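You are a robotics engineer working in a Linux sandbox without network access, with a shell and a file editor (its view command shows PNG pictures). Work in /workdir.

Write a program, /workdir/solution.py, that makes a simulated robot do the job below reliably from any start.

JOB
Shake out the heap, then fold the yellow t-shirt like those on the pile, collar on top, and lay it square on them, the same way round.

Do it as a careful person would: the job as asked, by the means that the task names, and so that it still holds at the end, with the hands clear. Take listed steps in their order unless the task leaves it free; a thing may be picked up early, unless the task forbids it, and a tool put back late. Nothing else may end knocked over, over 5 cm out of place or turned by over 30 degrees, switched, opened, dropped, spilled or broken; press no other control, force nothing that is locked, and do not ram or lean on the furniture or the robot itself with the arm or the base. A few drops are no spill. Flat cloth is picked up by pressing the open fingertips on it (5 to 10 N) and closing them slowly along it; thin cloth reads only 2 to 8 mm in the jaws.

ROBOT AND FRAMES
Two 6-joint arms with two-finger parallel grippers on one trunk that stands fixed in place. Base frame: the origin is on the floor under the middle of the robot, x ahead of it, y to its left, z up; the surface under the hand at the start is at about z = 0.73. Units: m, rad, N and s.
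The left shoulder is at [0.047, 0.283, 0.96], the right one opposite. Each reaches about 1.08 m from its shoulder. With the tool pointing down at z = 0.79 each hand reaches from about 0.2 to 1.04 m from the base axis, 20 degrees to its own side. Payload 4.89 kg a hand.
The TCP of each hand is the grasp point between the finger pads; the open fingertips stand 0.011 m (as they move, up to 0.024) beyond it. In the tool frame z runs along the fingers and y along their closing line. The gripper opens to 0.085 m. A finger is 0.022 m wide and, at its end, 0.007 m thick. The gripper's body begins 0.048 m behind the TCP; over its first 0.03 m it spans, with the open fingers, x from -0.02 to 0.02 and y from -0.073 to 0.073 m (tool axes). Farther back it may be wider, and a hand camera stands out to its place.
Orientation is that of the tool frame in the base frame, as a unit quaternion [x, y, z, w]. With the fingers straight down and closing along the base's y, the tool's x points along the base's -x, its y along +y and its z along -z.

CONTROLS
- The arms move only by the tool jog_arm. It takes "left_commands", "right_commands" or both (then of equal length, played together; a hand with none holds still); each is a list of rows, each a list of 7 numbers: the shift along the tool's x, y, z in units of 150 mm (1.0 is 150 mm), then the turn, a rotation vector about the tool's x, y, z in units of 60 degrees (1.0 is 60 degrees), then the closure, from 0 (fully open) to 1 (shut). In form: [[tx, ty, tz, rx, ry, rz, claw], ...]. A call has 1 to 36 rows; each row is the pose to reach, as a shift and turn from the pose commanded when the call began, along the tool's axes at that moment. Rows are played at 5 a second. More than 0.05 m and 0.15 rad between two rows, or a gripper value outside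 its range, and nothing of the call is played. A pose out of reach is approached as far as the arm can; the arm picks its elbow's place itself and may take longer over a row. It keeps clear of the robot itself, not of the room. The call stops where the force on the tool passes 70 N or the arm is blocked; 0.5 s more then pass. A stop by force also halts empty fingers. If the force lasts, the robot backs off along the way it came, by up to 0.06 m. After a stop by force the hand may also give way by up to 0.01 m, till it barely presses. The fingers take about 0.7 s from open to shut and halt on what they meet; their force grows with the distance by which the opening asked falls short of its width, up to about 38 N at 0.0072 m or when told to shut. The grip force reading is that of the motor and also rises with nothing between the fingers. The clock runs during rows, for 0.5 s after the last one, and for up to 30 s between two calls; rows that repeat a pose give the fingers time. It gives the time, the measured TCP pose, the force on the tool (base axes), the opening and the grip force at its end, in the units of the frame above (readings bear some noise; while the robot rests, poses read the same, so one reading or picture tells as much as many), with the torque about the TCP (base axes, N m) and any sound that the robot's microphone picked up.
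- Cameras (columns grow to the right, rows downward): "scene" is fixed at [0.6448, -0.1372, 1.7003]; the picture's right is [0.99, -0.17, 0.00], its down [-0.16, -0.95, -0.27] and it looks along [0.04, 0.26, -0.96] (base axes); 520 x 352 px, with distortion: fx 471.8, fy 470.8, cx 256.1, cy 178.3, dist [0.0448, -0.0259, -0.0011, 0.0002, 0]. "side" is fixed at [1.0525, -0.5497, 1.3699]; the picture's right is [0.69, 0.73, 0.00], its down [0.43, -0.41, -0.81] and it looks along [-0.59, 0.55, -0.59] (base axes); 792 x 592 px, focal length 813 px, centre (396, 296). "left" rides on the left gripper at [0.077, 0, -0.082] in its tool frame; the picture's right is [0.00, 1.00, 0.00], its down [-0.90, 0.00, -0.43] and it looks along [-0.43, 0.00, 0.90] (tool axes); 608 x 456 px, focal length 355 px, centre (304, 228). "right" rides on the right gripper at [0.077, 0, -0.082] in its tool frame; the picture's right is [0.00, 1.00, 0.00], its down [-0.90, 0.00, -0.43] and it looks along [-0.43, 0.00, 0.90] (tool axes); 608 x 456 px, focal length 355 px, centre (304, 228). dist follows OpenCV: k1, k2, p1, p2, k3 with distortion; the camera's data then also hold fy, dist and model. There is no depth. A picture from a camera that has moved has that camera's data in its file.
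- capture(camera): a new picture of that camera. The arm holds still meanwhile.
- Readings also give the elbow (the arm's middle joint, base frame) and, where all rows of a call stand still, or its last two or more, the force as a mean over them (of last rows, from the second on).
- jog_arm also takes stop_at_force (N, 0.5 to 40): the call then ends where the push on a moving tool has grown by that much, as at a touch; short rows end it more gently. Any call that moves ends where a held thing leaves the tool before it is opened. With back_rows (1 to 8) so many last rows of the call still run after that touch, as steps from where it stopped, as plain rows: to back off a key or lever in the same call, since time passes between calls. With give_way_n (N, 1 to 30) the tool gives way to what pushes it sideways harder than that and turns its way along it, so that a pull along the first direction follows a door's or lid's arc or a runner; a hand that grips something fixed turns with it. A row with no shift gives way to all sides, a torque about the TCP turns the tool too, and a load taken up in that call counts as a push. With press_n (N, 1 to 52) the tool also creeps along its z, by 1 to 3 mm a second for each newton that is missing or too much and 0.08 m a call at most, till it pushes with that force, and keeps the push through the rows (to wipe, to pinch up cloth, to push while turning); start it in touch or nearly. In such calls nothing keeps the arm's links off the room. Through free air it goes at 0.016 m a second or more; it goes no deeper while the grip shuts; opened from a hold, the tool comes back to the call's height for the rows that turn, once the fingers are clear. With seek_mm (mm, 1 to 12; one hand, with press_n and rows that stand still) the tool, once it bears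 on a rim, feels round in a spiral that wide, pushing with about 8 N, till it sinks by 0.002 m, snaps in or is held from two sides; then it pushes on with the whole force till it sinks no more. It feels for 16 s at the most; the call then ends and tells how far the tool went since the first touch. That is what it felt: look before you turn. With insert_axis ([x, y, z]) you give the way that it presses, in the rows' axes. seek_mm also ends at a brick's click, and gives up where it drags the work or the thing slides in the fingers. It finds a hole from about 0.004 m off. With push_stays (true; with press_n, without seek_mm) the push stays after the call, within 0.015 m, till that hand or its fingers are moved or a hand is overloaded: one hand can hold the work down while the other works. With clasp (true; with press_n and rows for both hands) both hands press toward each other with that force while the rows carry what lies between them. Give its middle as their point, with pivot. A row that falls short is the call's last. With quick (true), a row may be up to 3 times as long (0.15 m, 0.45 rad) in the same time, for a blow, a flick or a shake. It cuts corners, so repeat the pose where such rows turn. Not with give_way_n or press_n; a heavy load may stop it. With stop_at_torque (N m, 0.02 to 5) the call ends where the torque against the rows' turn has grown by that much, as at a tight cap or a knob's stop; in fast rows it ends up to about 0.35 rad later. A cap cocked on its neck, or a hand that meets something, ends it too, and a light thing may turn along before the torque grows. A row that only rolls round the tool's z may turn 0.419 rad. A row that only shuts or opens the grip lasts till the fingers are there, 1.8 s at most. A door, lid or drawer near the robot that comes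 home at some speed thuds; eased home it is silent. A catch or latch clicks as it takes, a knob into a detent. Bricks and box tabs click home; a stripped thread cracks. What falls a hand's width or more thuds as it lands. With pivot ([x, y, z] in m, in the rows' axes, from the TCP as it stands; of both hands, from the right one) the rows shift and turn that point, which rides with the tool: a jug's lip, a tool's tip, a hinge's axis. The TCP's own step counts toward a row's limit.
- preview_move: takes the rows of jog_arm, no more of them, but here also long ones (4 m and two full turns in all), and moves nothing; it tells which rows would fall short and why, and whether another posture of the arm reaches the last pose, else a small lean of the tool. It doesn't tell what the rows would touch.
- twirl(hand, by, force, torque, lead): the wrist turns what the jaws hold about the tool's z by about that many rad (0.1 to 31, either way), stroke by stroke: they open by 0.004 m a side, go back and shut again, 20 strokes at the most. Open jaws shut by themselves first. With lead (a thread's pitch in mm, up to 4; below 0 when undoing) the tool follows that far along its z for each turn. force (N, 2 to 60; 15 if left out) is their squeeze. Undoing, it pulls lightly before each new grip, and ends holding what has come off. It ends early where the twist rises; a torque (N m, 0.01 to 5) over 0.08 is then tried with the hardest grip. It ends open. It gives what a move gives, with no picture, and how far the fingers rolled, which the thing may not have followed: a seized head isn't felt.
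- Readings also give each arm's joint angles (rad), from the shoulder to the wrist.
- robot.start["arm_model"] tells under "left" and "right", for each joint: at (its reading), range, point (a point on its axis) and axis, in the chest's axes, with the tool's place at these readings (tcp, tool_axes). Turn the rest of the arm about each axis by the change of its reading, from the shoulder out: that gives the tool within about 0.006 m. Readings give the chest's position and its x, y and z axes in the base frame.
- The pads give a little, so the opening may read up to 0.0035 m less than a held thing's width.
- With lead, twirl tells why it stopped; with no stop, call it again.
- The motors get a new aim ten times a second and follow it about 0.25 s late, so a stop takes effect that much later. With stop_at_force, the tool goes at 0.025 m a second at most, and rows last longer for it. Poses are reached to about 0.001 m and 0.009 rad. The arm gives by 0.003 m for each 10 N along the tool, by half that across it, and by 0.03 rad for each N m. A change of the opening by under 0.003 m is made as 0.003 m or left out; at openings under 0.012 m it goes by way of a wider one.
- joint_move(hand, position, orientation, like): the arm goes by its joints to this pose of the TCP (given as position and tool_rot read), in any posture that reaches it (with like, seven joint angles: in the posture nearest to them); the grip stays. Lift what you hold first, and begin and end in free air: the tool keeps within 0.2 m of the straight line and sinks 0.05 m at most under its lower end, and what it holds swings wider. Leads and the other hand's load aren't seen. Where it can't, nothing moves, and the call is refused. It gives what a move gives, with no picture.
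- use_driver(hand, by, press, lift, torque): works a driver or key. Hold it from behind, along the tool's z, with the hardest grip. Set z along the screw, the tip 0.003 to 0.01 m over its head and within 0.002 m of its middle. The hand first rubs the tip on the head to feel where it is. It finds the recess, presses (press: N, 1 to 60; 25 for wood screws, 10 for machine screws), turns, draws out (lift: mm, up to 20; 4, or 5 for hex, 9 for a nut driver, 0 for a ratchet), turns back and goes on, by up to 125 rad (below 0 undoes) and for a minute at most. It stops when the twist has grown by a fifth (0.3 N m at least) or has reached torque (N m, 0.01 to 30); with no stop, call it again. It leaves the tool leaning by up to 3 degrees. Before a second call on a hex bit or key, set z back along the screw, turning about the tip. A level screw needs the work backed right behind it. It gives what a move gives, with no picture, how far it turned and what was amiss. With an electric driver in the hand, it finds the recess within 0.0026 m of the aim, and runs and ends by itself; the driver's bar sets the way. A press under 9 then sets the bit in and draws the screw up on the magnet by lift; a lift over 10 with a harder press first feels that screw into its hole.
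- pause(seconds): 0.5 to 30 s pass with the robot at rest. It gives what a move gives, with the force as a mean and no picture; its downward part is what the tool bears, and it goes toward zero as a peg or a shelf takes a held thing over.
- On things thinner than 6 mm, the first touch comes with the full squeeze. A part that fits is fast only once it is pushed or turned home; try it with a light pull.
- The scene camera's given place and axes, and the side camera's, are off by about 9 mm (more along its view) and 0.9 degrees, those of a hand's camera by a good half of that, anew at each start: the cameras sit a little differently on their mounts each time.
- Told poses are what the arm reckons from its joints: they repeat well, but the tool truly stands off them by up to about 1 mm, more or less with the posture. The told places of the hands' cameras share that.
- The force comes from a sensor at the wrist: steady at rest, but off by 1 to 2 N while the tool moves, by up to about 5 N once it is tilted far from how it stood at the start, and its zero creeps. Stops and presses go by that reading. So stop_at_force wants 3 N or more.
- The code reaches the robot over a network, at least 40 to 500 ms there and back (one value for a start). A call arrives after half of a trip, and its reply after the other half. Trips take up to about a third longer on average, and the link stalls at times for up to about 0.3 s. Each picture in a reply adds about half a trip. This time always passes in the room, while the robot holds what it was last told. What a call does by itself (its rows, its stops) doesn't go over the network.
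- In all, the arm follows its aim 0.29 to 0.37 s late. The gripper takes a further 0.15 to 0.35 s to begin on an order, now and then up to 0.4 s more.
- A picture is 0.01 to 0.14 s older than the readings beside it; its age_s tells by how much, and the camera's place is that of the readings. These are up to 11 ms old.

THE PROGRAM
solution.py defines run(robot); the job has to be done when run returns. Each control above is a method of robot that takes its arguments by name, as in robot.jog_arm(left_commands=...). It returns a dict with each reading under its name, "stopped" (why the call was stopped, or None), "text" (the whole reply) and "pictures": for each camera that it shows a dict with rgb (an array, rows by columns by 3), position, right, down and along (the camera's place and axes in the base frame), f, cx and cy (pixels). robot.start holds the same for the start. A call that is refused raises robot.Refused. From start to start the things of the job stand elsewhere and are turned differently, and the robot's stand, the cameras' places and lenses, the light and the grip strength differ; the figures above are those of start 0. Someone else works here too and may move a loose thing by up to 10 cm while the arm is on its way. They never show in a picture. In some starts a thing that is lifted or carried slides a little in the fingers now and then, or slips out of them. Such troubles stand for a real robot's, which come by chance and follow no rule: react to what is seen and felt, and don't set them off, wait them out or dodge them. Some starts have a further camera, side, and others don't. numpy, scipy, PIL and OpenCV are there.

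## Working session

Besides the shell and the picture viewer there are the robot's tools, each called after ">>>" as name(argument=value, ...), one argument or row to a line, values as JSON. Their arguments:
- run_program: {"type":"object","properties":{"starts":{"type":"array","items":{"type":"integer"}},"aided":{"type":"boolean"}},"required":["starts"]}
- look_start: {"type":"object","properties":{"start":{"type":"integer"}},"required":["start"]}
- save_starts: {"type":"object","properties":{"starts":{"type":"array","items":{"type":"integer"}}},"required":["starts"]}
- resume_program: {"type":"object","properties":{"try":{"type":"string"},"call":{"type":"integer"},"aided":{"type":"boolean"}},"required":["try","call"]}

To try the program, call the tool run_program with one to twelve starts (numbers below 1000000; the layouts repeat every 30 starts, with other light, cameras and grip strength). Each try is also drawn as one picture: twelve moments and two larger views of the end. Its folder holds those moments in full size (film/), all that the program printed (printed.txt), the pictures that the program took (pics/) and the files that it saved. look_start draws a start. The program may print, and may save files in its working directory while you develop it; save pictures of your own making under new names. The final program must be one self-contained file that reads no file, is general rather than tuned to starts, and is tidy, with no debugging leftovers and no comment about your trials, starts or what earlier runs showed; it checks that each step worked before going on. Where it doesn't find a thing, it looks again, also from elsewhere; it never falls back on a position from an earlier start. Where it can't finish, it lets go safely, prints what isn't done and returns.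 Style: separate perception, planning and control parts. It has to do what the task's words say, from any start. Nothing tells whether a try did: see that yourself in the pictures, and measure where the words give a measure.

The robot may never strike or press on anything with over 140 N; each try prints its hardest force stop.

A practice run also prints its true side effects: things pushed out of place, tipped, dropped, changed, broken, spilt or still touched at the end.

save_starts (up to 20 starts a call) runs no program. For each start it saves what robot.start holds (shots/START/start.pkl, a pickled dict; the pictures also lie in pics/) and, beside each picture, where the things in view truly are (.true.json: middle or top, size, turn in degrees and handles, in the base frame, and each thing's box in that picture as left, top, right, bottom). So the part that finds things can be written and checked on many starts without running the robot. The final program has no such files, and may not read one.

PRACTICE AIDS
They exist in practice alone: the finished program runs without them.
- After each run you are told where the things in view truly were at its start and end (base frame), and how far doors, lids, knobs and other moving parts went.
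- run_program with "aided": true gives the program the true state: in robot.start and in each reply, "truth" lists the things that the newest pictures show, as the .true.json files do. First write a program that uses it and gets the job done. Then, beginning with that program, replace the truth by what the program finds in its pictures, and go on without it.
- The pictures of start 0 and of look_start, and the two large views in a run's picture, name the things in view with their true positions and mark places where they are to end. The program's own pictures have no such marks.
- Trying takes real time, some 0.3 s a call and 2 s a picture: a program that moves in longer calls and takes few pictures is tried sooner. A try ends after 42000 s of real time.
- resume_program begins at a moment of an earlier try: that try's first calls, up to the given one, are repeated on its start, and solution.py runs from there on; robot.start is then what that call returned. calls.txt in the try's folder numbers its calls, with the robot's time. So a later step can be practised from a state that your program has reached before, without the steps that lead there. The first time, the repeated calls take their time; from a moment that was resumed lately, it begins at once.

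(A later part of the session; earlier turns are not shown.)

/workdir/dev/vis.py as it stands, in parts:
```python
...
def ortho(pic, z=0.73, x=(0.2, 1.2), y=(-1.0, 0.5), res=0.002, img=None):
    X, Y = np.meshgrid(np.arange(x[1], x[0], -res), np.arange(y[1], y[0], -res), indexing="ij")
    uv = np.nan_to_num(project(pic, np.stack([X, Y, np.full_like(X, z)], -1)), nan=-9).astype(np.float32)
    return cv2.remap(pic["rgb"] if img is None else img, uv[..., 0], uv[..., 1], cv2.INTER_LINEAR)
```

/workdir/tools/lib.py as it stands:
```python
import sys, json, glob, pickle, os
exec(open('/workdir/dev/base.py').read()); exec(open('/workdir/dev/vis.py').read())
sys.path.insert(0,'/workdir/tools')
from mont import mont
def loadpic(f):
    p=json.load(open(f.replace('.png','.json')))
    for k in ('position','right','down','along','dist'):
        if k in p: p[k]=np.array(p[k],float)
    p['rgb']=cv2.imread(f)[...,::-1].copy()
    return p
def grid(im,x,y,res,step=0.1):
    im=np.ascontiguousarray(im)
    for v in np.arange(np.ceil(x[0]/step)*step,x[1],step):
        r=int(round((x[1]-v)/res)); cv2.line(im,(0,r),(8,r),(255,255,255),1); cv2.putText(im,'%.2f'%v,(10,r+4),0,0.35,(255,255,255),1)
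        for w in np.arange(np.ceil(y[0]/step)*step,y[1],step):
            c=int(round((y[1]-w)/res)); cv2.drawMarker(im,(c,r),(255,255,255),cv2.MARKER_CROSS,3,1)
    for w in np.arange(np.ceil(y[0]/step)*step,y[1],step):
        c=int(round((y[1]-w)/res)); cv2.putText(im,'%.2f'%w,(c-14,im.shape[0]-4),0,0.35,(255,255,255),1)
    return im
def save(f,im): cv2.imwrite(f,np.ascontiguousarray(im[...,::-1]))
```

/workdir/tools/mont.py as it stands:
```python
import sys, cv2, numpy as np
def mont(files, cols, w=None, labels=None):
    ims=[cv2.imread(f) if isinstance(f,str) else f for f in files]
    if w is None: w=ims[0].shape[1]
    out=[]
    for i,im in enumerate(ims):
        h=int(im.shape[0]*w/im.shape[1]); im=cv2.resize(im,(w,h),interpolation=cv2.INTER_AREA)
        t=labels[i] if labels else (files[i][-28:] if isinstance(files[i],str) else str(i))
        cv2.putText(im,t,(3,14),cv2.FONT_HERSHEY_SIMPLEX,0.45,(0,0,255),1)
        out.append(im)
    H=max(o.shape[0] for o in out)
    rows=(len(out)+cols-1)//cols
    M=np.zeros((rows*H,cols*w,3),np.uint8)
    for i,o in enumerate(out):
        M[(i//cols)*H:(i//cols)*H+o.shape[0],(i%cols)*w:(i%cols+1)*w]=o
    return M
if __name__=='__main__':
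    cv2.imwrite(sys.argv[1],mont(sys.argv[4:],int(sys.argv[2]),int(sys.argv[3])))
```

View /workdir/tmp/a.png

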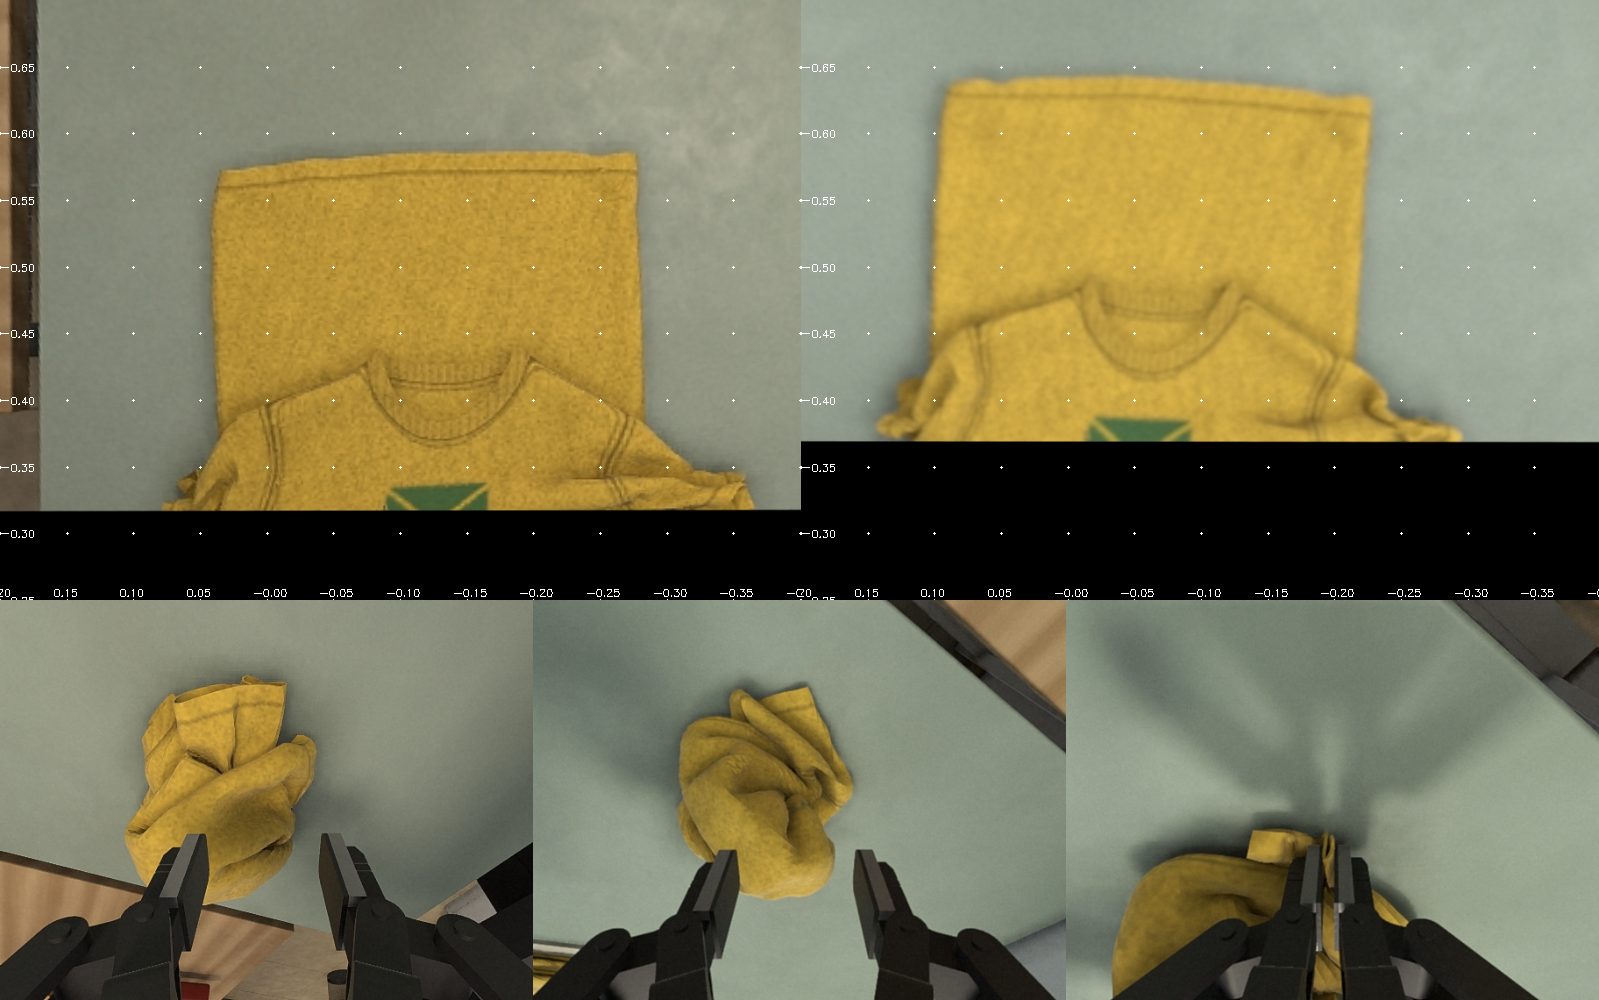

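```bash
cd /workdir; df -h . | tail -1
cat > dev/base.py <<'E'
import math, time, pickle, os, json
import cv2
import numpy as np
from scipy.spatial.transform import Rotation as Rot

SIDES = ("left", "right")
SIGN = {"left": 1.0, "right": -1.0}
DOWN = np.diag([-1.0, 1.0, -1.0])
BASES = {"left": np.array([0.06, 0.42]), "right": np.array([0.06, -0.42])}
TABLE = 0.73
UP = np.array([0.0, 0.0, 1.0])
D = math.radians

def log(*a):
    with open("log.txt", "a") as f:
        print(*a, file=f)

def V(*a):
    return np.array(a, float)

def unit(v):
    return v / max(np.linalg.norm(v), 1e-9)

def heading(v):
    return math.atan2(v[1], v[0])

def rotz(a):
    return Rot.from_rotvec([0, 0, a]).as_matrix()

def tool(yaw=0.0, lean=0.0, toward=None):
    """Fingers down, turned by yaw, then leaning so that they point toward a compass angle."""
    R = rotz(yaw) @ DOWN
    if lean:
        toward = yaw if toward is None else toward
        R = Rot.from_rotvec(lean * np.array([math.sin(toward), -math.cos(toward), 0])).as_matrix() @ R
    return R

def arm_span(side, p, R):
    z = R[:, 2]
    w = np.asarray(p, float) - 0.242 * z - [*BASES[side], 0.96]
    r = math.hypot(w[0], w[1])
    if r < 0.14:
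        return 0.0
    head = math.atan2(w[1], w[0]) + SIGN[side] * math.asin(0.134 / r)
    f, n = np.array([math.cos(head), math.sin(head), 0]), np.array([-math.sin(head), math.cos(head), 0])
    w = w - 0.1 * unit(np.cross(z, n))
    return math.hypot(w @ f, w[2])

def tip(opening):
    return 0.024 - 0.057 * (1 - math.sqrt(1 - ((opening / 2 - 0.006) / 0.057) ** 2))

def at(xy, h, R, gap):
    """Pose (TCP, rotation, gap) with the fingertips over xy and their lowest point h above the table."""
    low = 0.011 * abs(R[2, 0]) + (gap / 2 + 0.007) * abs(R[2, 1])
    return (V(xy[0], xy[1], TABLE + h + low) - R[:, 2] * tip(gap), R, gap)

def blend(a, b, k):
    w = Rot.from_matrix(a[1].T @ b[1]).as_rotvec()
    return (a[0] + (b[0] - a[0]) * k, a[1] @ Rot.from_rotvec(w * k).as_matrix(), b[2])

class Arms:
    def __init__(self, robot):
        self.robot = robot
        self.last = robot.start
        self.truth = robot.start.get("truth")
        self.aim = {s: (self.pos(s), self.rot(s), 0.085 if self.opening(s) > 0.08 else 0.0 if self.opening(s) < 0.012 else self.opening(s)) for s in SIDES}
        self.calls = 0
        self.shots = 0

    def pos(self, s):
        return np.array(self.last[s + "_position"], float)

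    def rot(self, s):
        return Rot.from_quat(self.last[s + "_tool_rot"]).as_matrix()

    def force(self, s):
        return np.array(self.last[s + "_contact_force"], float)

    def opening(self, s):
        return self.last[s + "_opening"]

    def rows(self, ways, step, turn):
        n = max(len(w) for w in ways.values())
        out = {s: [] for s in ways}
        for i in range(n):
            legs = {s: (out[s][-1] if out[s] else self.aim[s], w[min(i, len(w) - 1)]) for s, w in ways.items()}
            m = max(max(np.linalg.norm(b[0] - a[0]) / step, Rot.from_matrix(a[1].T @ b[1]).magnitude() / turn) for a, b in legs.values())
            m = max(1, math.ceil(m - 1e-6))
            for s, (a, b) in legs.items():
                out[s] += [blend(a, b, k / m) for k in range(1, m + 1)]
        return out

    def move(self, ways, step=0.048, turn=0.145, name="", **kw):
        tracks = self.rows(ways, step, turn)
        n = len(next(iter(tracks.values())))
        for i in range(0, n, 36):
            args = {}
            for s, t in tracks.items():
                p0, R0, _ = self.aim[s]
                args[s + "_commands"] = [
                    [float(v) for v in (*(R0.T @ (p - p0) / 0.15), *(Rot.from_matrix(R0.T @ R).as_rotvec() / (math.pi / 3)), 1 - g / 0.085)]
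                    for p, R, g in t[i:i + 36]]
            t0 = time.time()
            self.last = self.robot.jog_arm(**args, **kw)
            self.calls += 1
            notes = [l for l in self.last["text"].split("\n") if not l.startswith(("left_", "right_", "clock", "chest", "left joints", "right joints"))]
            short = False
            for s, t in tracks.items():
                self.aim[s] = t[i:i + 36][-1]
                if self.last["stopped"] or any(l.startswith(s + " hand out of reach") for l in notes) or "press_n" in kw:
                    self.aim[s] = (self.pos(s), self.rot(s), self.aim[s][2])
                    short = short or "press_n" not in kw
            log("#%d t=%.1f %s %d rows %.0fs" % (self.calls, self.last["clock"], name, len(args[s + "_commands"]), time.time() - t0), *[
                "%s p%s f%s o%.4f" % (s[0], np.round(self.pos(s), 3), np.round(self.force(s), 1), self.opening(s)) for s in tracks], *sorted(set(notes)))
            if short:
                return False
        return True

    def look(self, cam, name=""):
        r = self.robot.capture(camera=cam)
        self.calls += 1
        self.shots += 1
        self.truth = r.get("truth")
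        t = self.shirt() if self.truth else None
        log("#%d PIC %d %s %s" % (self.calls, self.shots, cam, name), json.dumps({k: t[k] for k in ("own_corners", "neck", "lies_open", "top_z") if k in t}) if t else "")
        return r["pictures"][cam]

    def shirt(self):
        return ([t for t in self.truth if t["name"].startswith("yellow")] + [None])[0]
E
python3 - <<'E'
import pickle
m={int(round(pickle.load(open(f'/workdir/shots/{i}/start.pkl','rb'))['left_position'][0]*1e4)):i for i in range(30)}
open('/workdir/dev/ids.py','w').write('\nIDS = %r\n\ndef start_id(robot):\n    x = robot.start["left_position"][0] * 1e4\n    return IDS[min(IDS, key=lambda k: abs(k - x))]\n'%m)
E
cat > dev/e3.py <<'E'

def pinch(a, grips, press=0.0, via=None, close=(0.5, 0.0)):
    """grips: side -> (xy, R, gap)"""
    ways = {s: (via[s] if via else []) + [at(p, h, R, g) for h in (0.07, 0.025, 0.007, -press)] for s, (p, R, g) in grips.items()}
    a.move(ways, name="down")
    a.move({s: [at(p, -press, R, g * k) for k in close] for s, (p, R, g) in grips.items()}, name="close")

def inward(s, lean, turn=0.0):
    return tool(turn - SIGN[s] * math.pi / 2, lean)

def view(a, c, name, pre=None):
    ways = {"right": [(V(c[0] - 0.03, c[1], 1.17), tool(0, -0.05), 0.085)], "left": [(V(0.5, max(c[1] + 0.45, 0.25), 1.0), inward("left", 0.3), 0.04)]}
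    if pre:
        n = max(len(w) for w in pre.values())
        pre = {s: pre.get(s, [a.aim[s]] * n) for s in SIDES}
        ways = {s: pre[s] + ways[s] for s in SIDES}
    a.move(ways, name="view")
    return a.look("right", name)

def let_go(a, sides, gap=0.03, away=None):
    a.move({s: [(a.aim[s][0], a.aim[s][1], gap)] for s in sides}, name="open")
    out = {}
    for s in sides:
        p, R, g = a.aim[s]
        out[s] = [(p - R[:, 2] * 0.035, R, g), (p - R[:, 2] * 0.06 + UP * 0.06, R, g)]
    return out

def run(robot):
    a = Arms(robot)
    sid = start_id(robot)
    var = VARS[sid]
    log("variant", sid, var)
    t = a.shirt()
    gun = [x for x in robot.start["truth"] if "tape" in x["name"]][0]["centre"]
    x0, y0 = gun[0] - 0.35, gun[1] - 0.30
    s2, s3 = V(*t["own_corners"][2]), V(*t["own_corners"][3])
    th = heading(s3 - s2) - math.atan2(0.202, -0.032)
    Z = rotz(th)
    grips = {"right": (s2 + Z @ V(0.008, 0.006, 0), tool(th + D(118), 0.25), 0.055), "left": (s3 + Z @ V(0.0, 0.004, 0), tool(th + D(-55), 0.25), 0.055)}
    pinch(a, grips, via={s: [at(p, 0.17, R, g)] for s, (p, R, g) in grips.items()})
    yc = min(y0 - 0.26, 0.05)
    xf = max(x0 + 0.07, 0.42)
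    mid = (s2 + s3) / 2
    P = lambda x, y, half, h, lean=0.7: {s: at((x, y + SIGN[s] * half), h, inward(s, lean), 0.0) for s in SIDES}
    def both(seq, **kw):
        return a.move({s: [q[s] for q in seq] for s in SIDES}, **kw)
    both([P(mid[0], mid[1] - 0.04, 0.15, 0.16, 0.45), P(xf + 0.3, yc, 0.188, 0.37)], name="lift")
    both([P(xf + 0.3, yc, 0.188, h) for h in (0.31, 0.40, 0.31, 0.40, 0.36, 0.36)], step=0.14, quick=True, name="shake")
    both([P(xf + 0.33, yc, 0.188, 0.29), P(xf + 0.03, yc, 0.188, 0.03), P(xf, yc, 0.188, 0.012)], step=0.04, name="lay")
    view(a, (xf + 0.13, yc), "S1", let_go(a, SIDES))
    t = a.shirt()
    h = sorted([V(*t["own_corners"][0][:2]), V(*t["own_corners"][1][:2])], key=lambda p: -p[1])
    v = unit(h[0] - h[1]); u = V(-v[1], v[0])
    turn = heading(-u)
    xs = max(x0 + 0.05, 0.38)
    if var["open"] == "hem":
        grips = {s: (h[i] + u * 0.028 - SIGN[s] * v * 0.011, inward(s, 0.3, turn), 0.04) for i, s in enumerate(SIDES)}
        pinch(a, grips, via={s: [at(p, 0.12, R, g)] for s, (p, R, g) in grips.items()})
        half = np.linalg.norm(h[0] - h[1]) / 2 - 0.011
        m = (h[0] + h[1]) / 2
        both([P(m[0] - 0.06, m[1], half, 0.15, 0.5), P(xs + 0.02, yc, half, 0.44)], name="lift")
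        if var.get("shake"):
            both([P(xs + 0.02, yc, half, h) for h in (0.39, 0.47, 0.39, 0.47, 0.43, 0.43)], step=0.14, quick=True, name="shake")
        a.look("side", "hang")
        both([P(xs, yc, half, 0.39), P(xs + 0.35, yc, half, 0.04, 0.5), P(xs + 0.39, yc, half, 0.006, 0.4)], step=var.get("speed", 0.04), name="lay", **({"quick": True} if var.get("speed", 0) > 0.05 else {}))
    else:
        n = V(*t["neck"][:2])
        grips = {s: (n + u * 0.03 + SIGN[s] * v * 0.105, inward(s, 0.3, turn), 0.035) for s in SIDES}
        pinch(a, grips, press=var["press"], via={s: [at(p, 0.12, R, g)] for s, (p, R, g) in grips.items()})
        m = n + u * 0.03
        both([P(m[0] - 0.03, m[1], 0.105, 0.07, 0.4), P(m[0] - 0.03, m[1], 0.105, 0.2, 0.4)], name="lift")
        a.look("side", "hang")
        both([P(xs + 0.06, yc, 0.105, 0.04, 0.4), P(xs + 0.03, yc, 0.105, 0.006, 0.4)], step=0.04, name="lay")
    view(a, (xs + 0.2, yc), "S2", let_go(a, SIDES))
    t = a.shirt()
    if t["lies_open"] < 0.7:
        return
    h = sorted([V(*t["own_corners"][0][:2]), V(*t["own_corners"][1][:2])], key=lambda p: -p[1])
    sl = sorted([V(*t["own_corners"][2][:2]), V(*t["own_corners"][3][:2])], key=lambda p: -p[1])
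    o = (h[0] + h[1]) / 2
    u = unit(V(*t["neck"][:2]) - o); v = V(u[1], -u[0])
    turn = heading(-u)
    hw = np.linalg.norm(h[0] - h[1]) / 2
    for i, s in enumerate(SIDES):
        for where, l0, l1 in var[s]:
            if where == "sleeve":
                tp = sl[i] - o
                along, out = tp @ u - 0.022, abs(tp @ v) - 0.022
            else:
                along, out = where, hw - 0.011
            xy = lambda w: o + u * along + SIGN[s] * v * w
            pinch(a, {s: (xy(out), inward(s, l0, turn), 0.035)}, via={s: [at(xy(out), 0.1, inward(s, l0, turn), 0.035)]})
            r = out - 0.09
            way = [at(xy(0.09 + r * math.cos(q) + 0.008 * q / math.pi), 0.75 * r * math.sin(q) + 0.008 * q / math.pi, inward(s, l0 + (l1 - l0) * q / math.pi, turn), 0.0) for q in np.linspace(0, math.pi, 7)[1:]]
            a.move({s: way}, step=0.035, name="fold")
            pre = let_go(a, [s], 0.025)
            if s == "left":
                pre["left"].append((V(0.6, o[1] + 0.4, 0.95), inward("left", 0.3), 0.035))
                a.move(pre, name="away")
                a.look("right", "fold %s %s" % (s, where))
            else:
                view(a, (xs + 0.2, yc), "fold %s %s" % (s, where), pre)

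A, B, C = (0.3, 0.3), (0.55, -0.55), (0.0, 0.0)
VARS = {
    7: dict(open="hem", left=[(0.03, *A), ("sleeve", *A)], right=[(0.03, *B), ("sleeve", *B)]),
    8: dict(open="hem", shake=1, left=[("sleeve", *A), (0.03, *A)], right=[("sleeve", *B), (0.03, *B)]),
    13: dict(open="hem", left=[(0.10, *A), ("sleeve", *A)], right=[(0.10, *B), ("sleeve", *B)]),
    14: dict(open="hem", shake=1, left=[("sleeve", *A), (0.10, *A)], right=[("sleeve", *B), (0.10, *B)]),
    15: dict(open="hem", speed=0.1, left=[(0.18, *A), ("sleeve", *A)], right=[(0.18, *B), ("sleeve", *B)]),
    20: dict(open="hem", shake=1, speed=0.1, left=[(0.07, *C), ("sleeve", *C)], right=[(0.14, *C), ("sleeve", *C)]),
    23: dict(open="hem", left=[(0.07, *B), ("sleeve", *B)], right=[("sleeve", *C), (0.07, *C)]),
    24: dict(open="flap", press=-0.001, left=[(0.10, *B), ("sleeve", *B)], right=[("sleeve", *B), (0.07, *B)]),
    27: dict(open="flap", press=-0.003, left=[(0.07, *A), ("sleeve", *A)], right=[("sleeve", *B), (0.07, *B)]),
    28: dict(open="flap", press=-0.0045, left=[(0.14, *A), ("sleeve", *A)], right=[(0.14, *B), ("sleeve", *B)]),
    29: dict(open="flap", press=-0.002, left=[("sleeve", *C), (0.07, *C)], right=[(0.07, *B), ("sleeve", *B)]),
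    25: dict(open="hem", shake=1, left=[(0.07, *A), ("sleeve", *A)], right=[(0.07, *B), ("sleeve", *B)]),
}
E
cat dev/base.py dev/ids.py dev/e3.py > solution.py
cat > tools/fake.py <<'E'
"""Kinematic stand-in for the robot, to catch crashes and reach problems before a slow run."""
import sys, pickle, json, glob, copy, numpy as np, math, os
from scipy.spatial.transform import Rotation as Rot
class Refused(Exception): pass
class Fake:
    Refused=Refused
    def __init__(s,i,mod,truth=None):
        s.start=pickle.load(open(f'/workdir/shots/{i}/start.pkl','rb'))
        th={}
        for f in glob.glob(f'/workdir/shots/{i}/pics/*.true.json'):
            for t in json.load(open(f))['things']: th[t['name']+str(t['centre'][2])]=t
        s.start['truth']=list(th.values()); s.st=copy.copy(s.start); s.mod=mod; s.worst={'left':0,'right':0}; s.truth=truth; s.n=0
    def jog_arm(s,left_commands=None,right_commands=None,quick=False,**kw):
        st=copy.copy(s.st)
        for side,rows in (('left',left_commands),('right',right_commands)):
            if not rows: continue
            assert 1<=len(rows)<=36
            p0=np.array(st[side+'_position']);R0=Rot.from_quat(st[side+'_tool_rot']).as_matrix();pp,RR=p0,R0
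            for r in rows:
                p=p0+R0@np.array(r[:3])*0.15;R=R0@Rot.from_rotvec(np.array(r[3:6])*math.pi/3).as_matrix()
                k=3 if quick else 1
                if np.linalg.norm(p-pp)>0.05*k+1e-6 or Rot.from_matrix(RR.T@R).magnitude()>0.15*k+1e-6 or not -1e-9<=r[6]<=1+1e-9: raise Refused('step')
                pp,RR=p,R; sp=s.mod['arm_span'](side,p,R)
                if sp>s.worst[side]: s.worst[side]=round(sp,3); s.worst[side+'_at']=(s.n,np.round(p,2).tolist())
            st[side+'_position']=pp.tolist();st[side+'_tool_rot']=Rot.from_matrix(RR).as_quat().tolist();st[side+'_opening']=max(0.004,0.085*(1-r[6]));n=len(rows)
        st['clock']+=n*0.2+0.7; st['text']=''; s.st=st; s.n+=1
        return st
    def capture(s,camera):
        st=copy.copy(s.st); s.n+=1
        if s.truth: st['truth']=s.truth(s)
        return st
E
cat > tmp/t.py <<'E'
import sys,runpy,os; sys.path.insert(0,'/workdir/tools'); from fake import *
os.chdir('/workdir/tmp'); mod=runpy.run_path('/workdir/solution.py')
for i in mod['VARS']:
    cnt=[0]
    def truth(s):
        gun=[x for x in s.start['truth'] if 'tape' in x['name']][0]['centre']; x0,y0=gun[0]-.35,gun[1]-.3; yc=min(y0-.26,.05); cnt[0]+=1
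        x=max(x0+.07,.42)+.25 if cnt[0]==1 else max(x0+.05,.38)+.41
        return [dict(name='yellow',own_corners=[[x,yc+.16,.73],[x,yc-.16,.73],[x-.28,yc-.22,.73],[x-.28,yc+.22,.73]],neck=[x-(.15 if cnt[0]==1 else .4),yc,.73],lies_open=.9,top_z=.74)]
    f=Fake(i,mod,truth); mod['run'](f); print(i,round(f.st['clock']),f.worst)
E
python3 tmp/t.py
```

```text
/dev/vda        252G  1.7G   80G   2% /
7 84 {'left': 0.681, 'right': 0.868, 'left_at': (3, [0.73, 0.25, 1.16]), 'right_at': (0, [0.82, 0.1, 0.92])}
8 84 {'left': 0.698, 'right': 0.798, 'left_at': (27, [0.79, 0.03, 0.88]), 'right_at': (39, [0.79, -0.03, 0.88])}
13 82 {'left': 0.678, 'right': 0.692, 'left_at': (3, [0.72, 0.12, 1.16]), 'right_at': (32, [0.68, -0.08, 0.9])}
14 83 {'left': 0.674, 'right': 0.723, 'left_at': (3, [0.72, 0.17, 1.16]), 'right_at': (39, [0.68, -0.03, 0.9])}
15 80 {'left': 0.683, 'right': 0.723, 'left_at': (3, [0.73, 0.12, 1.16]), 'right_at': (0, [0.76, -0.09, 0.92])}
20 81 {'left': 0.711, 'right': 0.845, 'left_at': (21, [0.75, 0.0, 0.88]), 'right_at': (0, [0.85, 0.02, 0.92])}
23 82 {'left': 0.757, 'right': 0.86, 'left_at': (20, [0.75, 0.05, 0.88]), 'right_at': (0, [0.8, 0.16, 0.92])}
24 80 {'left': 0.807, 'right': 0.715, 'left_at': (20, [0.69, -0.09, 0.88]), 'right_at': (38, [0.72, -0.08, 0.88])}
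27 78 {'left': 0.686, 'right': 0.687, 'left_at': (20, [0.72, -0.07, 0.88]), 'right_at': (3, [0.72, -0.34, 1.16])}
28 78 {'left': 0.674, 'right': 0.711, 'left_at': (3, [0.72, 0.17, 1.16]), 'right_at': (0, [0.74, -0.02, 0.92])}
29 79 {'left': 0.746, 'right': 0.696, 'left_at': (26, [0.72, -0.1, 0.88]), 'right_at': (0, [0.76, -0.15, 0.92])}
25 84 {'left': 0.728, 'right': 0.777, 'left_at': (21, [0.8, -0.02, 0.88]), 'right_at': (33, [0.8, -0.08, 0.88])}
```

```bash
cd /workdir; cat >> dev/base.py <<'E'

def stance(side, xy, yaw, lean, gap, heights=(0.0, 0.12), yaw_cost=1.0, limit=0.80):
    """The tool rotation nearest to the wished yaw and lean that the arm reaches over xy."""
    options = [(abs(dl) + yaw_cost * abs(dy), dy, dl) for dy in np.arange(-0.9, 0.91, 0.1) for dl in np.arange(-1.0, 1.01, 0.1) if abs(lean + dl) < 0.85]
    best = None
    for _, dy, dl in sorted(options):
        R = tool(yaw + dy, lean + dl)
        span = max(arm_span(side, *at(xy, h, R, gap)[:2]) for h in heights)
        if span <= limit:
            return R
        if best is None or span < best[0]:
            best = (span, R)
    return best[1]
E
python3 - <<'E'
s=open('/workdir/dev/e3.py').read()
s=s.replace("tool(th + D(118), 0.25)",'stance("right", s2, th + D(118), 0.25, 0.055, (0, 0.17))').replace("tool(th + D(-55), 0.25)",'stance("left", s3, th + D(-55), 0.25, 0.055, (0, 0.17))')
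open('/workdir/dev/e3.py','w').write(s)
E
cat dev/base.py dev/ids.py dev/e3.py > solution.py; python3 tmp/t.py | cut -c1-50
```

```text
7 84 {'left': 0.681, 'right': 0.851, 'left_at': (3
8 84 {'left': 0.698, 'right': 0.798, 'left_at': (2
13 82 {'left': 0.678, 'right': 0.692, 'left_at': (
14 83 {'left': 0.674, 'right': 0.723, 'left_at': (
15 80 {'left': 0.683, 'right': 0.723, 'left_at': (
20 81 {'left': 0.711, 'right': 0.8, 'left_at': (21
23 82 {'left': 0.757, 'right': 0.806, 'left_at': (
24 80 {'left': 0.807, 'right': 0.715, 'left_at': (
27 78 {'left': 0.686, 'right': 0.687, 'left_at': (
28 78 {'left': 0.674, 'right': 0.711, 'left_at': (
29 79 {'left': 0.746, 'right': 0.696, 'left_at': (
25 84 {'left': 0.728, 'right': 0.777, 'left_at': (
```

>>> run_program(
  starts=[7,8,13,14,15,20,23,24,25,27,28,29],
  aided=true,
)

```text
start 7: the program ran to its end; ended at 118 s after 40 calls; force stops 0; side effects: none; picture: runs/007_start7/film.png
truly, at the start (base frame, m): yellow t-shirt middle [0.754, 0.187, 0.762], its own corners (two of the hem, then the upper outer ends) [[0.676, 0.172, 0.731], [0.746, 0.19, 0.731], [0.816, 0.096, 0.731], [0.689, 0.256, 0.731]], the middle of its top edge [0.84, 0.176, 0.735], 20% lying open; red tape gun middle [0.706, 0.674, 0.759], turned 10.0 degrees
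truly, at the end (base frame, m): yellow t-shirt middle [0.624, 0.037, 0.741], its own corners (two of the hem, then the upper outer ends) [[0.791, 0.157, 0.732], [0.786, -0.027, 0.764], [0.545, -0.029, 0.755], [0.568, 0.096, 0.741]], the middle of its top edge [0.429, 0.038, 0.732], 47% lying open; red tape gun middle [0.706, 0.674, 0.759], turned 10.0 degrees

start 8: the program ran to its end; ended at 110 s after 41 calls; force stops 0; side effects: none; picture: runs/007_start8/film.png
truly, at the start (base frame, m): yellow t-shirt middle [0.763, 0.068, 0.762], its own corners (two of the hem, then the upper outer ends) [[0.685, 0.077, 0.731], [0.757, 0.073, 0.731], [0.796, -0.038, 0.731], [0.722, 0.153, 0.731]], the middle of its top edge [0.842, 0.032, 0.735], 20% lying open; red tape gun middle [0.706, 0.524, 0.759], turned 10.0 degrees
truly, at the end (base frame, m): yellow t-shirt middle [0.608, -0.032, 0.741], its own corners (two of the hem, then the upper outer ends) [[0.789, 0.037, 0.763], [0.786, -0.076, 0.762], [0.579, -0.143, 0.74], [0.551, 0.057, 0.731]], the middle of its top edge [0.415, -0.031, 0.732], 54% lying open; red tape gun middle [0.706, 0.524, 0.759], turned 10.0 degrees

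start 13: the program ran to its end; ended at 105 s after 40 calls; force stops 0; side effects: none; picture: runs/007_start13/film.png
truly, at the start (base frame, m): yellow t-shirt middle [0.613, -0.012, 0.762], its own corners (two of the hem, then the upper outer ends) [[0.535, 0.0, 0.731], [0.607, -0.007, 0.731], [0.641, -0.119, 0.731], [0.575, 0.074, 0.731]], the middle of its top edge [0.69, -0.052, 0.735], 20% lying open; red tape gun middle [0.606, 0.474, 0.759], turned 10.0 degrees
truly, at the end (base frame, m): yellow t-shirt middle [0.597, -0.089, 0.742], its own corners (two of the hem, then the upper outer ends) [[0.749, 0.056, 0.733], [0.743, -0.236, 0.737], [0.528, -0.16, 0.757], [0.551, -0.017, 0.752]], the middle of its top edge [0.407, -0.102, 0.732], 47% lying open; red tape gun middle [0.606, 0.474, 0.759], turned 10.0 degrees

start 14: the program ran to its end; ended at 108 s after 41 calls; force stops 0; side effects: none; picture: runs/007_start14/film.png
truly, at the start (base frame, m): yellow t-shirt middle [0.566, 0.056, 0.762], its own corners (two of the hem, then the upper outer ends) [[0.492, 0.085, 0.731], [0.561, 0.062, 0.731], [0.569, -0.054, 0.731], [0.548, 0.149, 0.731]], the middle of its top edge [0.632, 0.001, 0.735], 20% lying open; red tape gun middle [0.556, 0.524, 0.759], turned 10.0 degrees; folded yellow t-shirt middle [0.488, -0.506, 0.769], turned -76.0 degrees; folded yellow t-shirt middle [0.492, -0.499, 0.748], turned -79.0 degrees; pile board middle [0.492, -0.501, 0.734], turned -78.0 degrees
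truly, at the end (base frame, m): yellow t-shirt middle [0.573, -0.039, 0.742], its own corners (two of the hem, then the upper outer ends) [[0.742, 0.115, 0.736], [0.726, -0.175, 0.732], [0.534, -0.084, 0.752], [0.495, 0.013, 0.741]], the middle of its top edge [0.392, -0.035, 0.732], 49% lying open; red tape gun middle [0.556, 0.524, 0.759], turned 10.0 degrees

start 15: the program ran to its end; ended at 107 s after 40 calls; force stops 0; side effects: none; picture: runs/007_start15/film.png
truly, at the start (base frame, m): yellow t-shirt middle [0.709, 0.008, 0.762], its own corners (two of the hem, then the upper outer ends) [[0.63, 0.008, 0.731], [0.703, 0.012, 0.731], [0.754, -0.093, 0.731], [0.658, 0.088, 0.731]], the middle of its top edge [0.792, -0.018, 0.735], 20% lying open; red tape gun middle [0.706, 0.474, 0.759], turned 10.0 degrees
truly, at the end (base frame, m): yellow t-shirt middle [0.615, -0.077, 0.74], its own corners (two of the hem, then the upper outer ends) [[0.786, 0.075, 0.736], [0.772, -0.236, 0.731], [0.548, -0.142, 0.744], [0.593, 0.091, 0.736]], the middle of its top edge [0.424, -0.09, 0.732], 61% lying open; red tape gun middle [0.706, 0.474, 0.759], turned 10.0 degrees

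start 20: the program ran to its end; ended at 112 s after 41 calls; force stops 0; side effects: none; picture: runs/007_start20/film.png
truly, at the start (base frame, m): yellow t-shirt middle [0.786, 0.111, 0.762], its own corners (two of the hem, then the upper outer ends) [[0.707, 0.103, 0.731], [0.779, 0.115, 0.731], [0.839, 0.015, 0.731], [0.728, 0.186, 0.731]], the middle of its top edge [0.87, 0.093, 0.735], 21% lying open; red tape gun middle [0.706, 0.524, 0.759], turned 10.0 degrees
truly, at the end (base frame, m): yellow t-shirt middle [0.61, -0.024, 0.741], its own corners (two of the hem, then the upper outer ends) [[0.761, 0.088, 0.732], [0.754, -0.191, 0.732], [0.52, -0.059, 0.741], [0.557, 0.066, 0.731]], the middle of its top edge [0.424, -0.023, 0.732], 48% lying open; red tape gun middle [0.706, 0.524, 0.759], turned 10.0 degrees

start 23: the program ran to its end; ended at 97 s after 40 calls; force stops 0; side effects: none; picture: runs/007_start23/film.png
truly, at the start (base frame, m): yellow t-shirt middle [0.759, 0.259, 0.762], its own corners (two of the hem, then the upper outer ends) [[0.681, 0.267, 0.731], [0.753, 0.264, 0.731], [0.793, 0.153, 0.731], [0.718, 0.343, 0.731]], the middle of its top edge [0.838, 0.223, 0.735], 21% lying open; red tape gun middle [0.706, 0.674, 0.759], turned 10.0 degrees; folded yellow t-shirt middle [0.653, -0.401, 0.769], turned -92.0 degrees; folded yellow t-shirt middle [0.659, -0.395, 0.748], turned -94.0 degrees; pile board middle [0.658, -0.397, 0.734], turned -93.0 degrees
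truly, at the end (base frame, m): yellow t-shirt middle [0.624, 0.061, 0.738], its own corners (two of the hem, then the upper outer ends) [[0.758, 0.189, 0.742], [0.805, -0.024, 0.735], [0.575, -0.132, 0.741], [0.55, 0.273, 0.739]], the middle of its top edge [0.426, 0.051, 0.734], 70% lying open; red tape gun middle [0.706, 0.674, 0.759], turned 10.0 degrees

start 24: the program ran to its end; ended at 41 s after 16 calls; force stops 0; side effects: none; picture: runs/007_start24/film.png
truly, at the start (base frame, m): yellow t-shirt middle [0.6, -0.017, 0.762], its own corners (two of the hem, then the upper outer ends) [[0.526, 0.011, 0.731], [0.596, -0.01, 0.731], [0.606, -0.127, 0.731], [0.581, 0.076, 0.731]], the middle of its top edge [0.668, -0.07, 0.735], 20% lying open; red tape gun middle [0.606, 0.474, 0.759], turned 10.0 degrees
truly, at the end (base frame, m): yellow t-shirt middle [0.433, -0.085, 0.745], its own corners (two of the hem, then the upper outer ends) [[0.525, 0.015, 0.732], [0.49, -0.221, 0.732], [0.438, -0.267, 0.747], [0.414, 0.08, 0.752]], the middle of its top edge [0.431, -0.088, 0.762], 35% lying open; red tape gun middle [0.606, 0.474, 0.759], turned 10.0 degrees

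start 25: the program ran to its end; ended at 112 s after 41 calls; force stops 0; side effects: none; picture: runs/007_start25/film.png
truly, at the start (base frame, m): yellow t-shirt middle [0.794, -0.018, 0.762], its own corners (two of the hem, then the upper outer ends) [[0.717, 0.001, 0.731], [0.788, -0.012, 0.731], [0.812, -0.127, 0.731], [0.764, 0.072, 0.731]], the middle of its top edge [0.867, -0.064, 0.735], 21% lying open; red tape gun middle [0.756, 0.474, 0.759], turned 10.0 degrees
truly, at the end (base frame, m): yellow t-shirt middle [0.674, -0.076, 0.741], its own corners (two of the hem, then the upper outer ends) [[0.829, 0.055, 0.74], [0.818, -0.219, 0.731], [0.601, -0.138, 0.752], [0.605, -0.013, 0.733]], the middle of its top edge [0.482, -0.073, 0.734], 51% lying open; red tape gun middle [0.756, 0.474, 0.759], turned 10.0 degrees

start 27: the program ran to its end; ended at 42 s after 16 calls; force stops 0; side effects: none; picture: runs/007_start27/film.png
truly, at the start (base frame, m): yellow t-shirt middle [0.643, -0.034, 0.762], its own corners (two of the hem, then the upper outer ends) [[0.567, -0.011, 0.731], [0.638, -0.028, 0.731], [0.655, -0.144, 0.731], [0.618, 0.057, 0.731]], the middle of its top edge [0.714, -0.084, 0.735], 20% lying open; red tape gun middle [0.656, 0.424, 0.759], turned 10.0 degrees
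truly, at the end (base frame, m): yellow t-shirt middle [0.486, -0.156, 0.741], its own corners (two of the hem, then the upper outer ends) [[0.669, 0.025, 0.738], [0.654, -0.293, 0.74], [0.417, -0.321, 0.737], [0.454, -0.027, 0.747]], the middle of its top edge [0.439, -0.221, 0.771], 55% lying open; red tape gun middle [0.656, 0.424, 0.759], turned 10.0 degrees

start 28: the program ran to its end; ended at 46 s after 16 calls; force stops 0; side effects: none; picture: runs/007_start28/film.png
truly, at the start (base frame, m): yellow t-shirt middle [0.708, 0.085, 0.762], its own corners (two of the hem, then the upper outer ends) [[0.631, 0.103, 0.731], [0.703, 0.091, 0.731], [0.728, -0.023, 0.731], [0.677, 0.174, 0.731]], the middle of its top edge [0.783, 0.04, 0.735], 20% lying open; red tape gun middle [0.656, 0.524, 0.759], turned 10.0 degrees
truly, at the end (base frame, m): yellow t-shirt middle [0.486, -0.03, 0.74], its own corners (two of the hem, then the upper outer ends) [[0.675, 0.123, 0.737], [0.651, -0.195, 0.738], [0.412, -0.21, 0.739], [0.482, 0.116, 0.747]], the middle of its top edge [0.437, -0.037, 0.755], 60% lying open; red tape gun middle [0.656, 0.524, 0.759], turned 10.0 degrees

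start 29: the program ran to its end; ended at 45 s after 16 calls; force stops 0; side effects: none; picture: runs/007_start29/film.png
truly, at the start (base frame, m): yellow t-shirt middle [0.713, -0.05, 0.762], its own corners (two of the hem, then the upper outer ends) [[0.634, -0.045, 0.731], [0.707, -0.046, 0.731], [0.75, -0.154, 0.731], [0.669, 0.033, 0.731]], the middle of its top edge [0.793, -0.083, 0.735], 20% lying open; red tape gun middle [0.656, 0.424, 0.759], turned 10.0 degrees
truly, at the end (base frame, m): yellow t-shirt middle [0.449, 0.088, 0.752], its own corners (two of the hem, then the upper outer ends) [[0.516, 0.049, 0.747], [0.489, 0.201, 0.732], [0.41, 0.159, 0.676], [0.382, 0.084, 0.733]], the middle of its top edge [0.431, 0.045, 0.796], 23% lying open; red tape gun middle [0.656, 0.424, 0.759], turned 10.0 degrees
```

```bash
ls -la --time-style=full-iso /workdir/runs/007*/log.txt | cut -c24-
```

```text
t 4898 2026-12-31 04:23:28.559726340 +0000 /workdir/runs/007_start13/log.txt
t 5024 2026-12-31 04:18:37.271714054 +0000 /workdir/runs/007_start14/log.txt
t 4880 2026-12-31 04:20:04.943717752 +0000 /workdir/runs/007_start15/log.txt
t 5568 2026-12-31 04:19:33.135716410 +0000 /workdir/runs/007_start20/log.txt
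t 6768 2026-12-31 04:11:43.463696600 +0000 /workdir/runs/007_start23/log.txt
t 2412 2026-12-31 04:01:17.063670180 +0000 /workdir/runs/007_start24/log.txt
t 5052 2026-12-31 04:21:13.679720651 +0000 /workdir/runs/007_start25/log.txt
t 2413 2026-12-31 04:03:58.995677010 +0000 /workdir/runs/007_start27/log.txt
t 2407 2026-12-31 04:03:47.891676541 +0000 /workdir/runs/007_start28/log.txt
t 2412 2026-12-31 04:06:43.419683945 +0000 /workdir/runs/007_start29/log.txt
t 4998 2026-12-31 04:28:29.239739022 +0000 /workdir/runs/007_start7/log.txt
t 5042 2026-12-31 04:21:01.291720128 +0000 /workdir/runs/007_start8/log.txt
```

```bash
cd /workdir; cat >> tools/lib.py <<'E'
import re
def shots(run):
    """[(label, camera, file, truth)] of a try's own pictures, in order."""
    files=sorted(f for f in glob.glob(f'{run}/pics/*.png') if not os.path.basename(f).startswith('000_'))
    out=[]
    L=[l for l in open(f'{run}/log.txt') if ' PIC ' in l]
    for l,f in zip(L,files[-len(L):] if len(files)>=len(L) else files):
        m=re.match(r'#\d+ PIC \d+ (\w+) ?([^{]*)(\{.*)?',l.strip())
        out.append((m.group(2).strip(),m.group(1),f,json.loads(m.group(3)) if m.group(3) else None))
    return out
def label(im,t):
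    im=np.ascontiguousarray(im); cv2.putText(im,t,(3,14),0,0.45,(255,0,0),1); return im
def tile(ims,cols):
    H=max(i.shape[0] for i in ims);W=max(i.shape[1] for i in ims); M=np.zeros((H*((len(ims)+cols-1)//cols),W*cols,3),np.uint8)
    for k,i in enumerate(ims): M[k//cols*H:k//cols*H+i.shape[0],k%cols*W:k%cols*W+i.shape[1]]=i
    return M
def top(f,c,half=0.27,px=320,z=0.735):
    return ortho(loadpic(f),z=z,x=(c[0]-half,c[0]+half),y=(c[1]-half,c[1]+half),res=2*half/px)[:px,:px]
E
python3 - <<'E'
exec(open('/workdir/tools/lib.py').read())
for name,S in (('a',(7,8,13,14)),('b',(15,20,23,25))):
    ims=[]
    for i in S:
        sh=[s for s in shots(f'runs/007_start{i}') if s[1]=='right']
        t=sh[1][3]; c=(np.mean(t['own_corners'][:2],0)+t['neck'])/2
        for l,cam,f,t in sh: ims.append(label(top(f,c),f'{i} {l} {t["lies_open"]}'))
    save(f'tmp/{name}.png',tile(ims,6))
E
cut -c1-210 runs/007_start13/log.txt | grep -v PIC
```

```text
variant 13 {'open': 'hem', 'left': [(0.1, 0.3, 0.3), ('sleeve', 0.3, 0.3)], 'right': [(0.1, 0.55, -0.55), ('sleeve', 0.55, -0.55)]}
#1 t=5.2 down 22 rows 52s r p[ 0.652 -0.115  0.753] f[-0.6  0.4  3.9] o0.0556 l p[0.571 0.081 0.755] f[-0.7  0.   6.6] o0.0560
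#2 t=11.1 close 2 rows 681s r p[ 0.652 -0.116  0.758] f[ 0.1 -0.5  3.6] o0.0060 l p[0.57  0.081 0.759] f[-3.1 -2.   9.7] o0.0052
#3 t=14.3 lift 12 rows 407s l p[0.72  0.117 1.126] f[-0.9 -2.  -1.3] o0.0048 r p[ 0.72  -0.289  1.125] f[-0.3  1.1  0.1] o0.0056
#4 t=16.2 shake 6 rows 94s l p[0.72  0.117 1.115] f[-0.7 -2.2 -0.6] o0.0048 r p[ 0.72  -0.289  1.116] f[0.2 0.2 0.1] o0.0056
#5 t=19.5 lay 13 rows 168s l p[0.42  0.117 0.768] f[-0.5 -1.6 -0.7] o0.0048 r p[ 0.42  -0.289  0.767] f[0.9 0.4 0.4] o0.0056
#6 t=21.0 open 1 rows 67s l p[0.42  0.117 0.768] f[-0.3 -1.5 -0.8] o0.0296 r p[ 0.42  -0.289  0.767] f[0.7 0.  0.6] o0.0296
#7 t=24.8 view 15 rows 70s l p[0.5   0.364 1.   ] f[-0.4 -1.1 -0.7] o0.0396 r p[ 0.52  -0.086  1.17 ] f[-0.3  0.3  0.2] o0.0852
#9 t=28.8 down 16 rows 32s l p[0.649 0.072 0.756] f[-0.6 -1.5  4.2] o0.0400 r p[ 0.625 -0.238  0.756] f[0.9 0.4 3.4] o0.0396
#10 t=34.8 close 2 rows 232s l p[0.649 0.071 0.757] f[-1.6 -0.7  5.8] o0.0036 r p[ 0.625 -0.238  0.757] f[0.8 1.2 3.6] o0.0040
#11 t=38.1 lift 12 rows 101s l p[0.4   0.078 1.196] f[-1.1 -1.8 -1.5] o0.0036 r p[ 0.4   -0.25   1.195] f[0.6 0.8 0.1] o0.0040
#13 t=42.3 lay 17 rows 102s l p[0.77  0.071 0.762] f[-1.  -1.4  0.4] o0.0036 r p[ 0.77  -0.244  0.762] f[-1.1  0.5  0.4] o0.0040
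#14 t=43.8 open 1 rows 30s l p[0.77  0.071 0.762] f[-0.3 -0.8  0. ] o0.0304 r p[ 0.77  -0.244  0.762] f[-0.4 -0.1  0.7] o0.0300
#15 t=47.5 view 15 rows 18s l p[0.5   0.364 0.999] f[ 0.  -0.4 -0.5] o0.0404 r p[ 0.55  -0.086  1.17 ] f[-1.4 -0.3 -0.9] o0.0852
#17 t=50.7 down 12 rows 14s l p[0.68  0.067 0.757] f[-1.2 -0.5  3.8] o0.0356
#18 t=56.6 close 2 rows 110s l p[0.68  0.067 0.758] f[-1.4 -0.2  4.8] o0.0060
#19 t=58.5 fold 6 rows 38s l p[ 0.681 -0.033  0.764] f[-0.2  0.3  1.6] o0.0036
#20 t=60.0 open 1 rows 36s l p[ 0.681 -0.032  0.764] f[-0.3 -0.6  0.8] o0.0252
#21 t=62.8 away 11 rows 26s l p[0.599 0.318 0.95 ] f[-0.2 -1.1 -0.2] o0.0356
#23 t=65.6 down 10 rows 18s l p[0.526 0.074 0.757] f[ 0.1 -0.2  4.8] o0.0356
#24 t=68.1 close 2 rows 62s l p[0.526 0.075 0.758] f[-1.8 -0.3  6.1] o0.0036
#25 t=70.0 fold 6 rows 60s l p[ 0.527 -0.044  0.764] f[-0.3  0.4  1.9] o0.0036
#26 t=71.5 open 1 rows 45s l p[ 0.527 -0.044  0.764] f[-0.4 -0.6  1. ] o0.0244
#27 t=74.5 away 11 rows 45s l p[0.6   0.318 0.95 ] f[-0.6 -1.1 -0.3] o0.0348
#29 t=78.5 down 16 rows 23s r p[ 0.684 -0.24   0.758] f[-0.2  0.2  5.1] o0.0356
#30 t=81.0 close 2 rows 74s r p[ 0.684 -0.24   0.758] f[-1.8  0.2  9.2] o0.0032
#31 t=84.1 fold 12 rows 100s r p[ 0.682 -0.114  0.764] f[-1.8 -0.3  1.3] o0.0032
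#32 t=85.6 open 1 rows 71s r p[ 0.682 -0.115  0.764] f[-1.1 -0.4  0.4] o0.0252
#33 t=89.2 view 15 rows 32s l p[0.5   0.364 0.999] f[-0.7 -0.6  0.1] o0.0408 r p[ 0.55  -0.086  1.169] f[ 0.3  0.  -1.2] o0.0852
#35 t=93.2 down 16 rows 39s r p[ 0.516 -0.254  0.758] f[ 0.   1.5 10. ] o0.0360
#36 t=96.3 close 2 rows 75s r p[ 0.515 -0.256  0.76 ] f[ 1.8 -0.1 10.1] o0.0036
#37 t=99.4 fold 12 rows 69s r p[ 0.512 -0.103  0.764] f[-2.  -1.6  1.8] o0.0032
#38 t=100.7 open 1 rows 29s r p[ 0.512 -0.103  0.764] f[-1.8 -1.   0.8] o0.0252
#39 t=104.4 view 15 rows 33s l p[0.5   0.364 1.   ] f[-0.1 -0.7  0. ] o0.0408 r p[ 0.55  -0.087  1.17 ] f[-0.9 -0.5 -0.3] o0.0852
```

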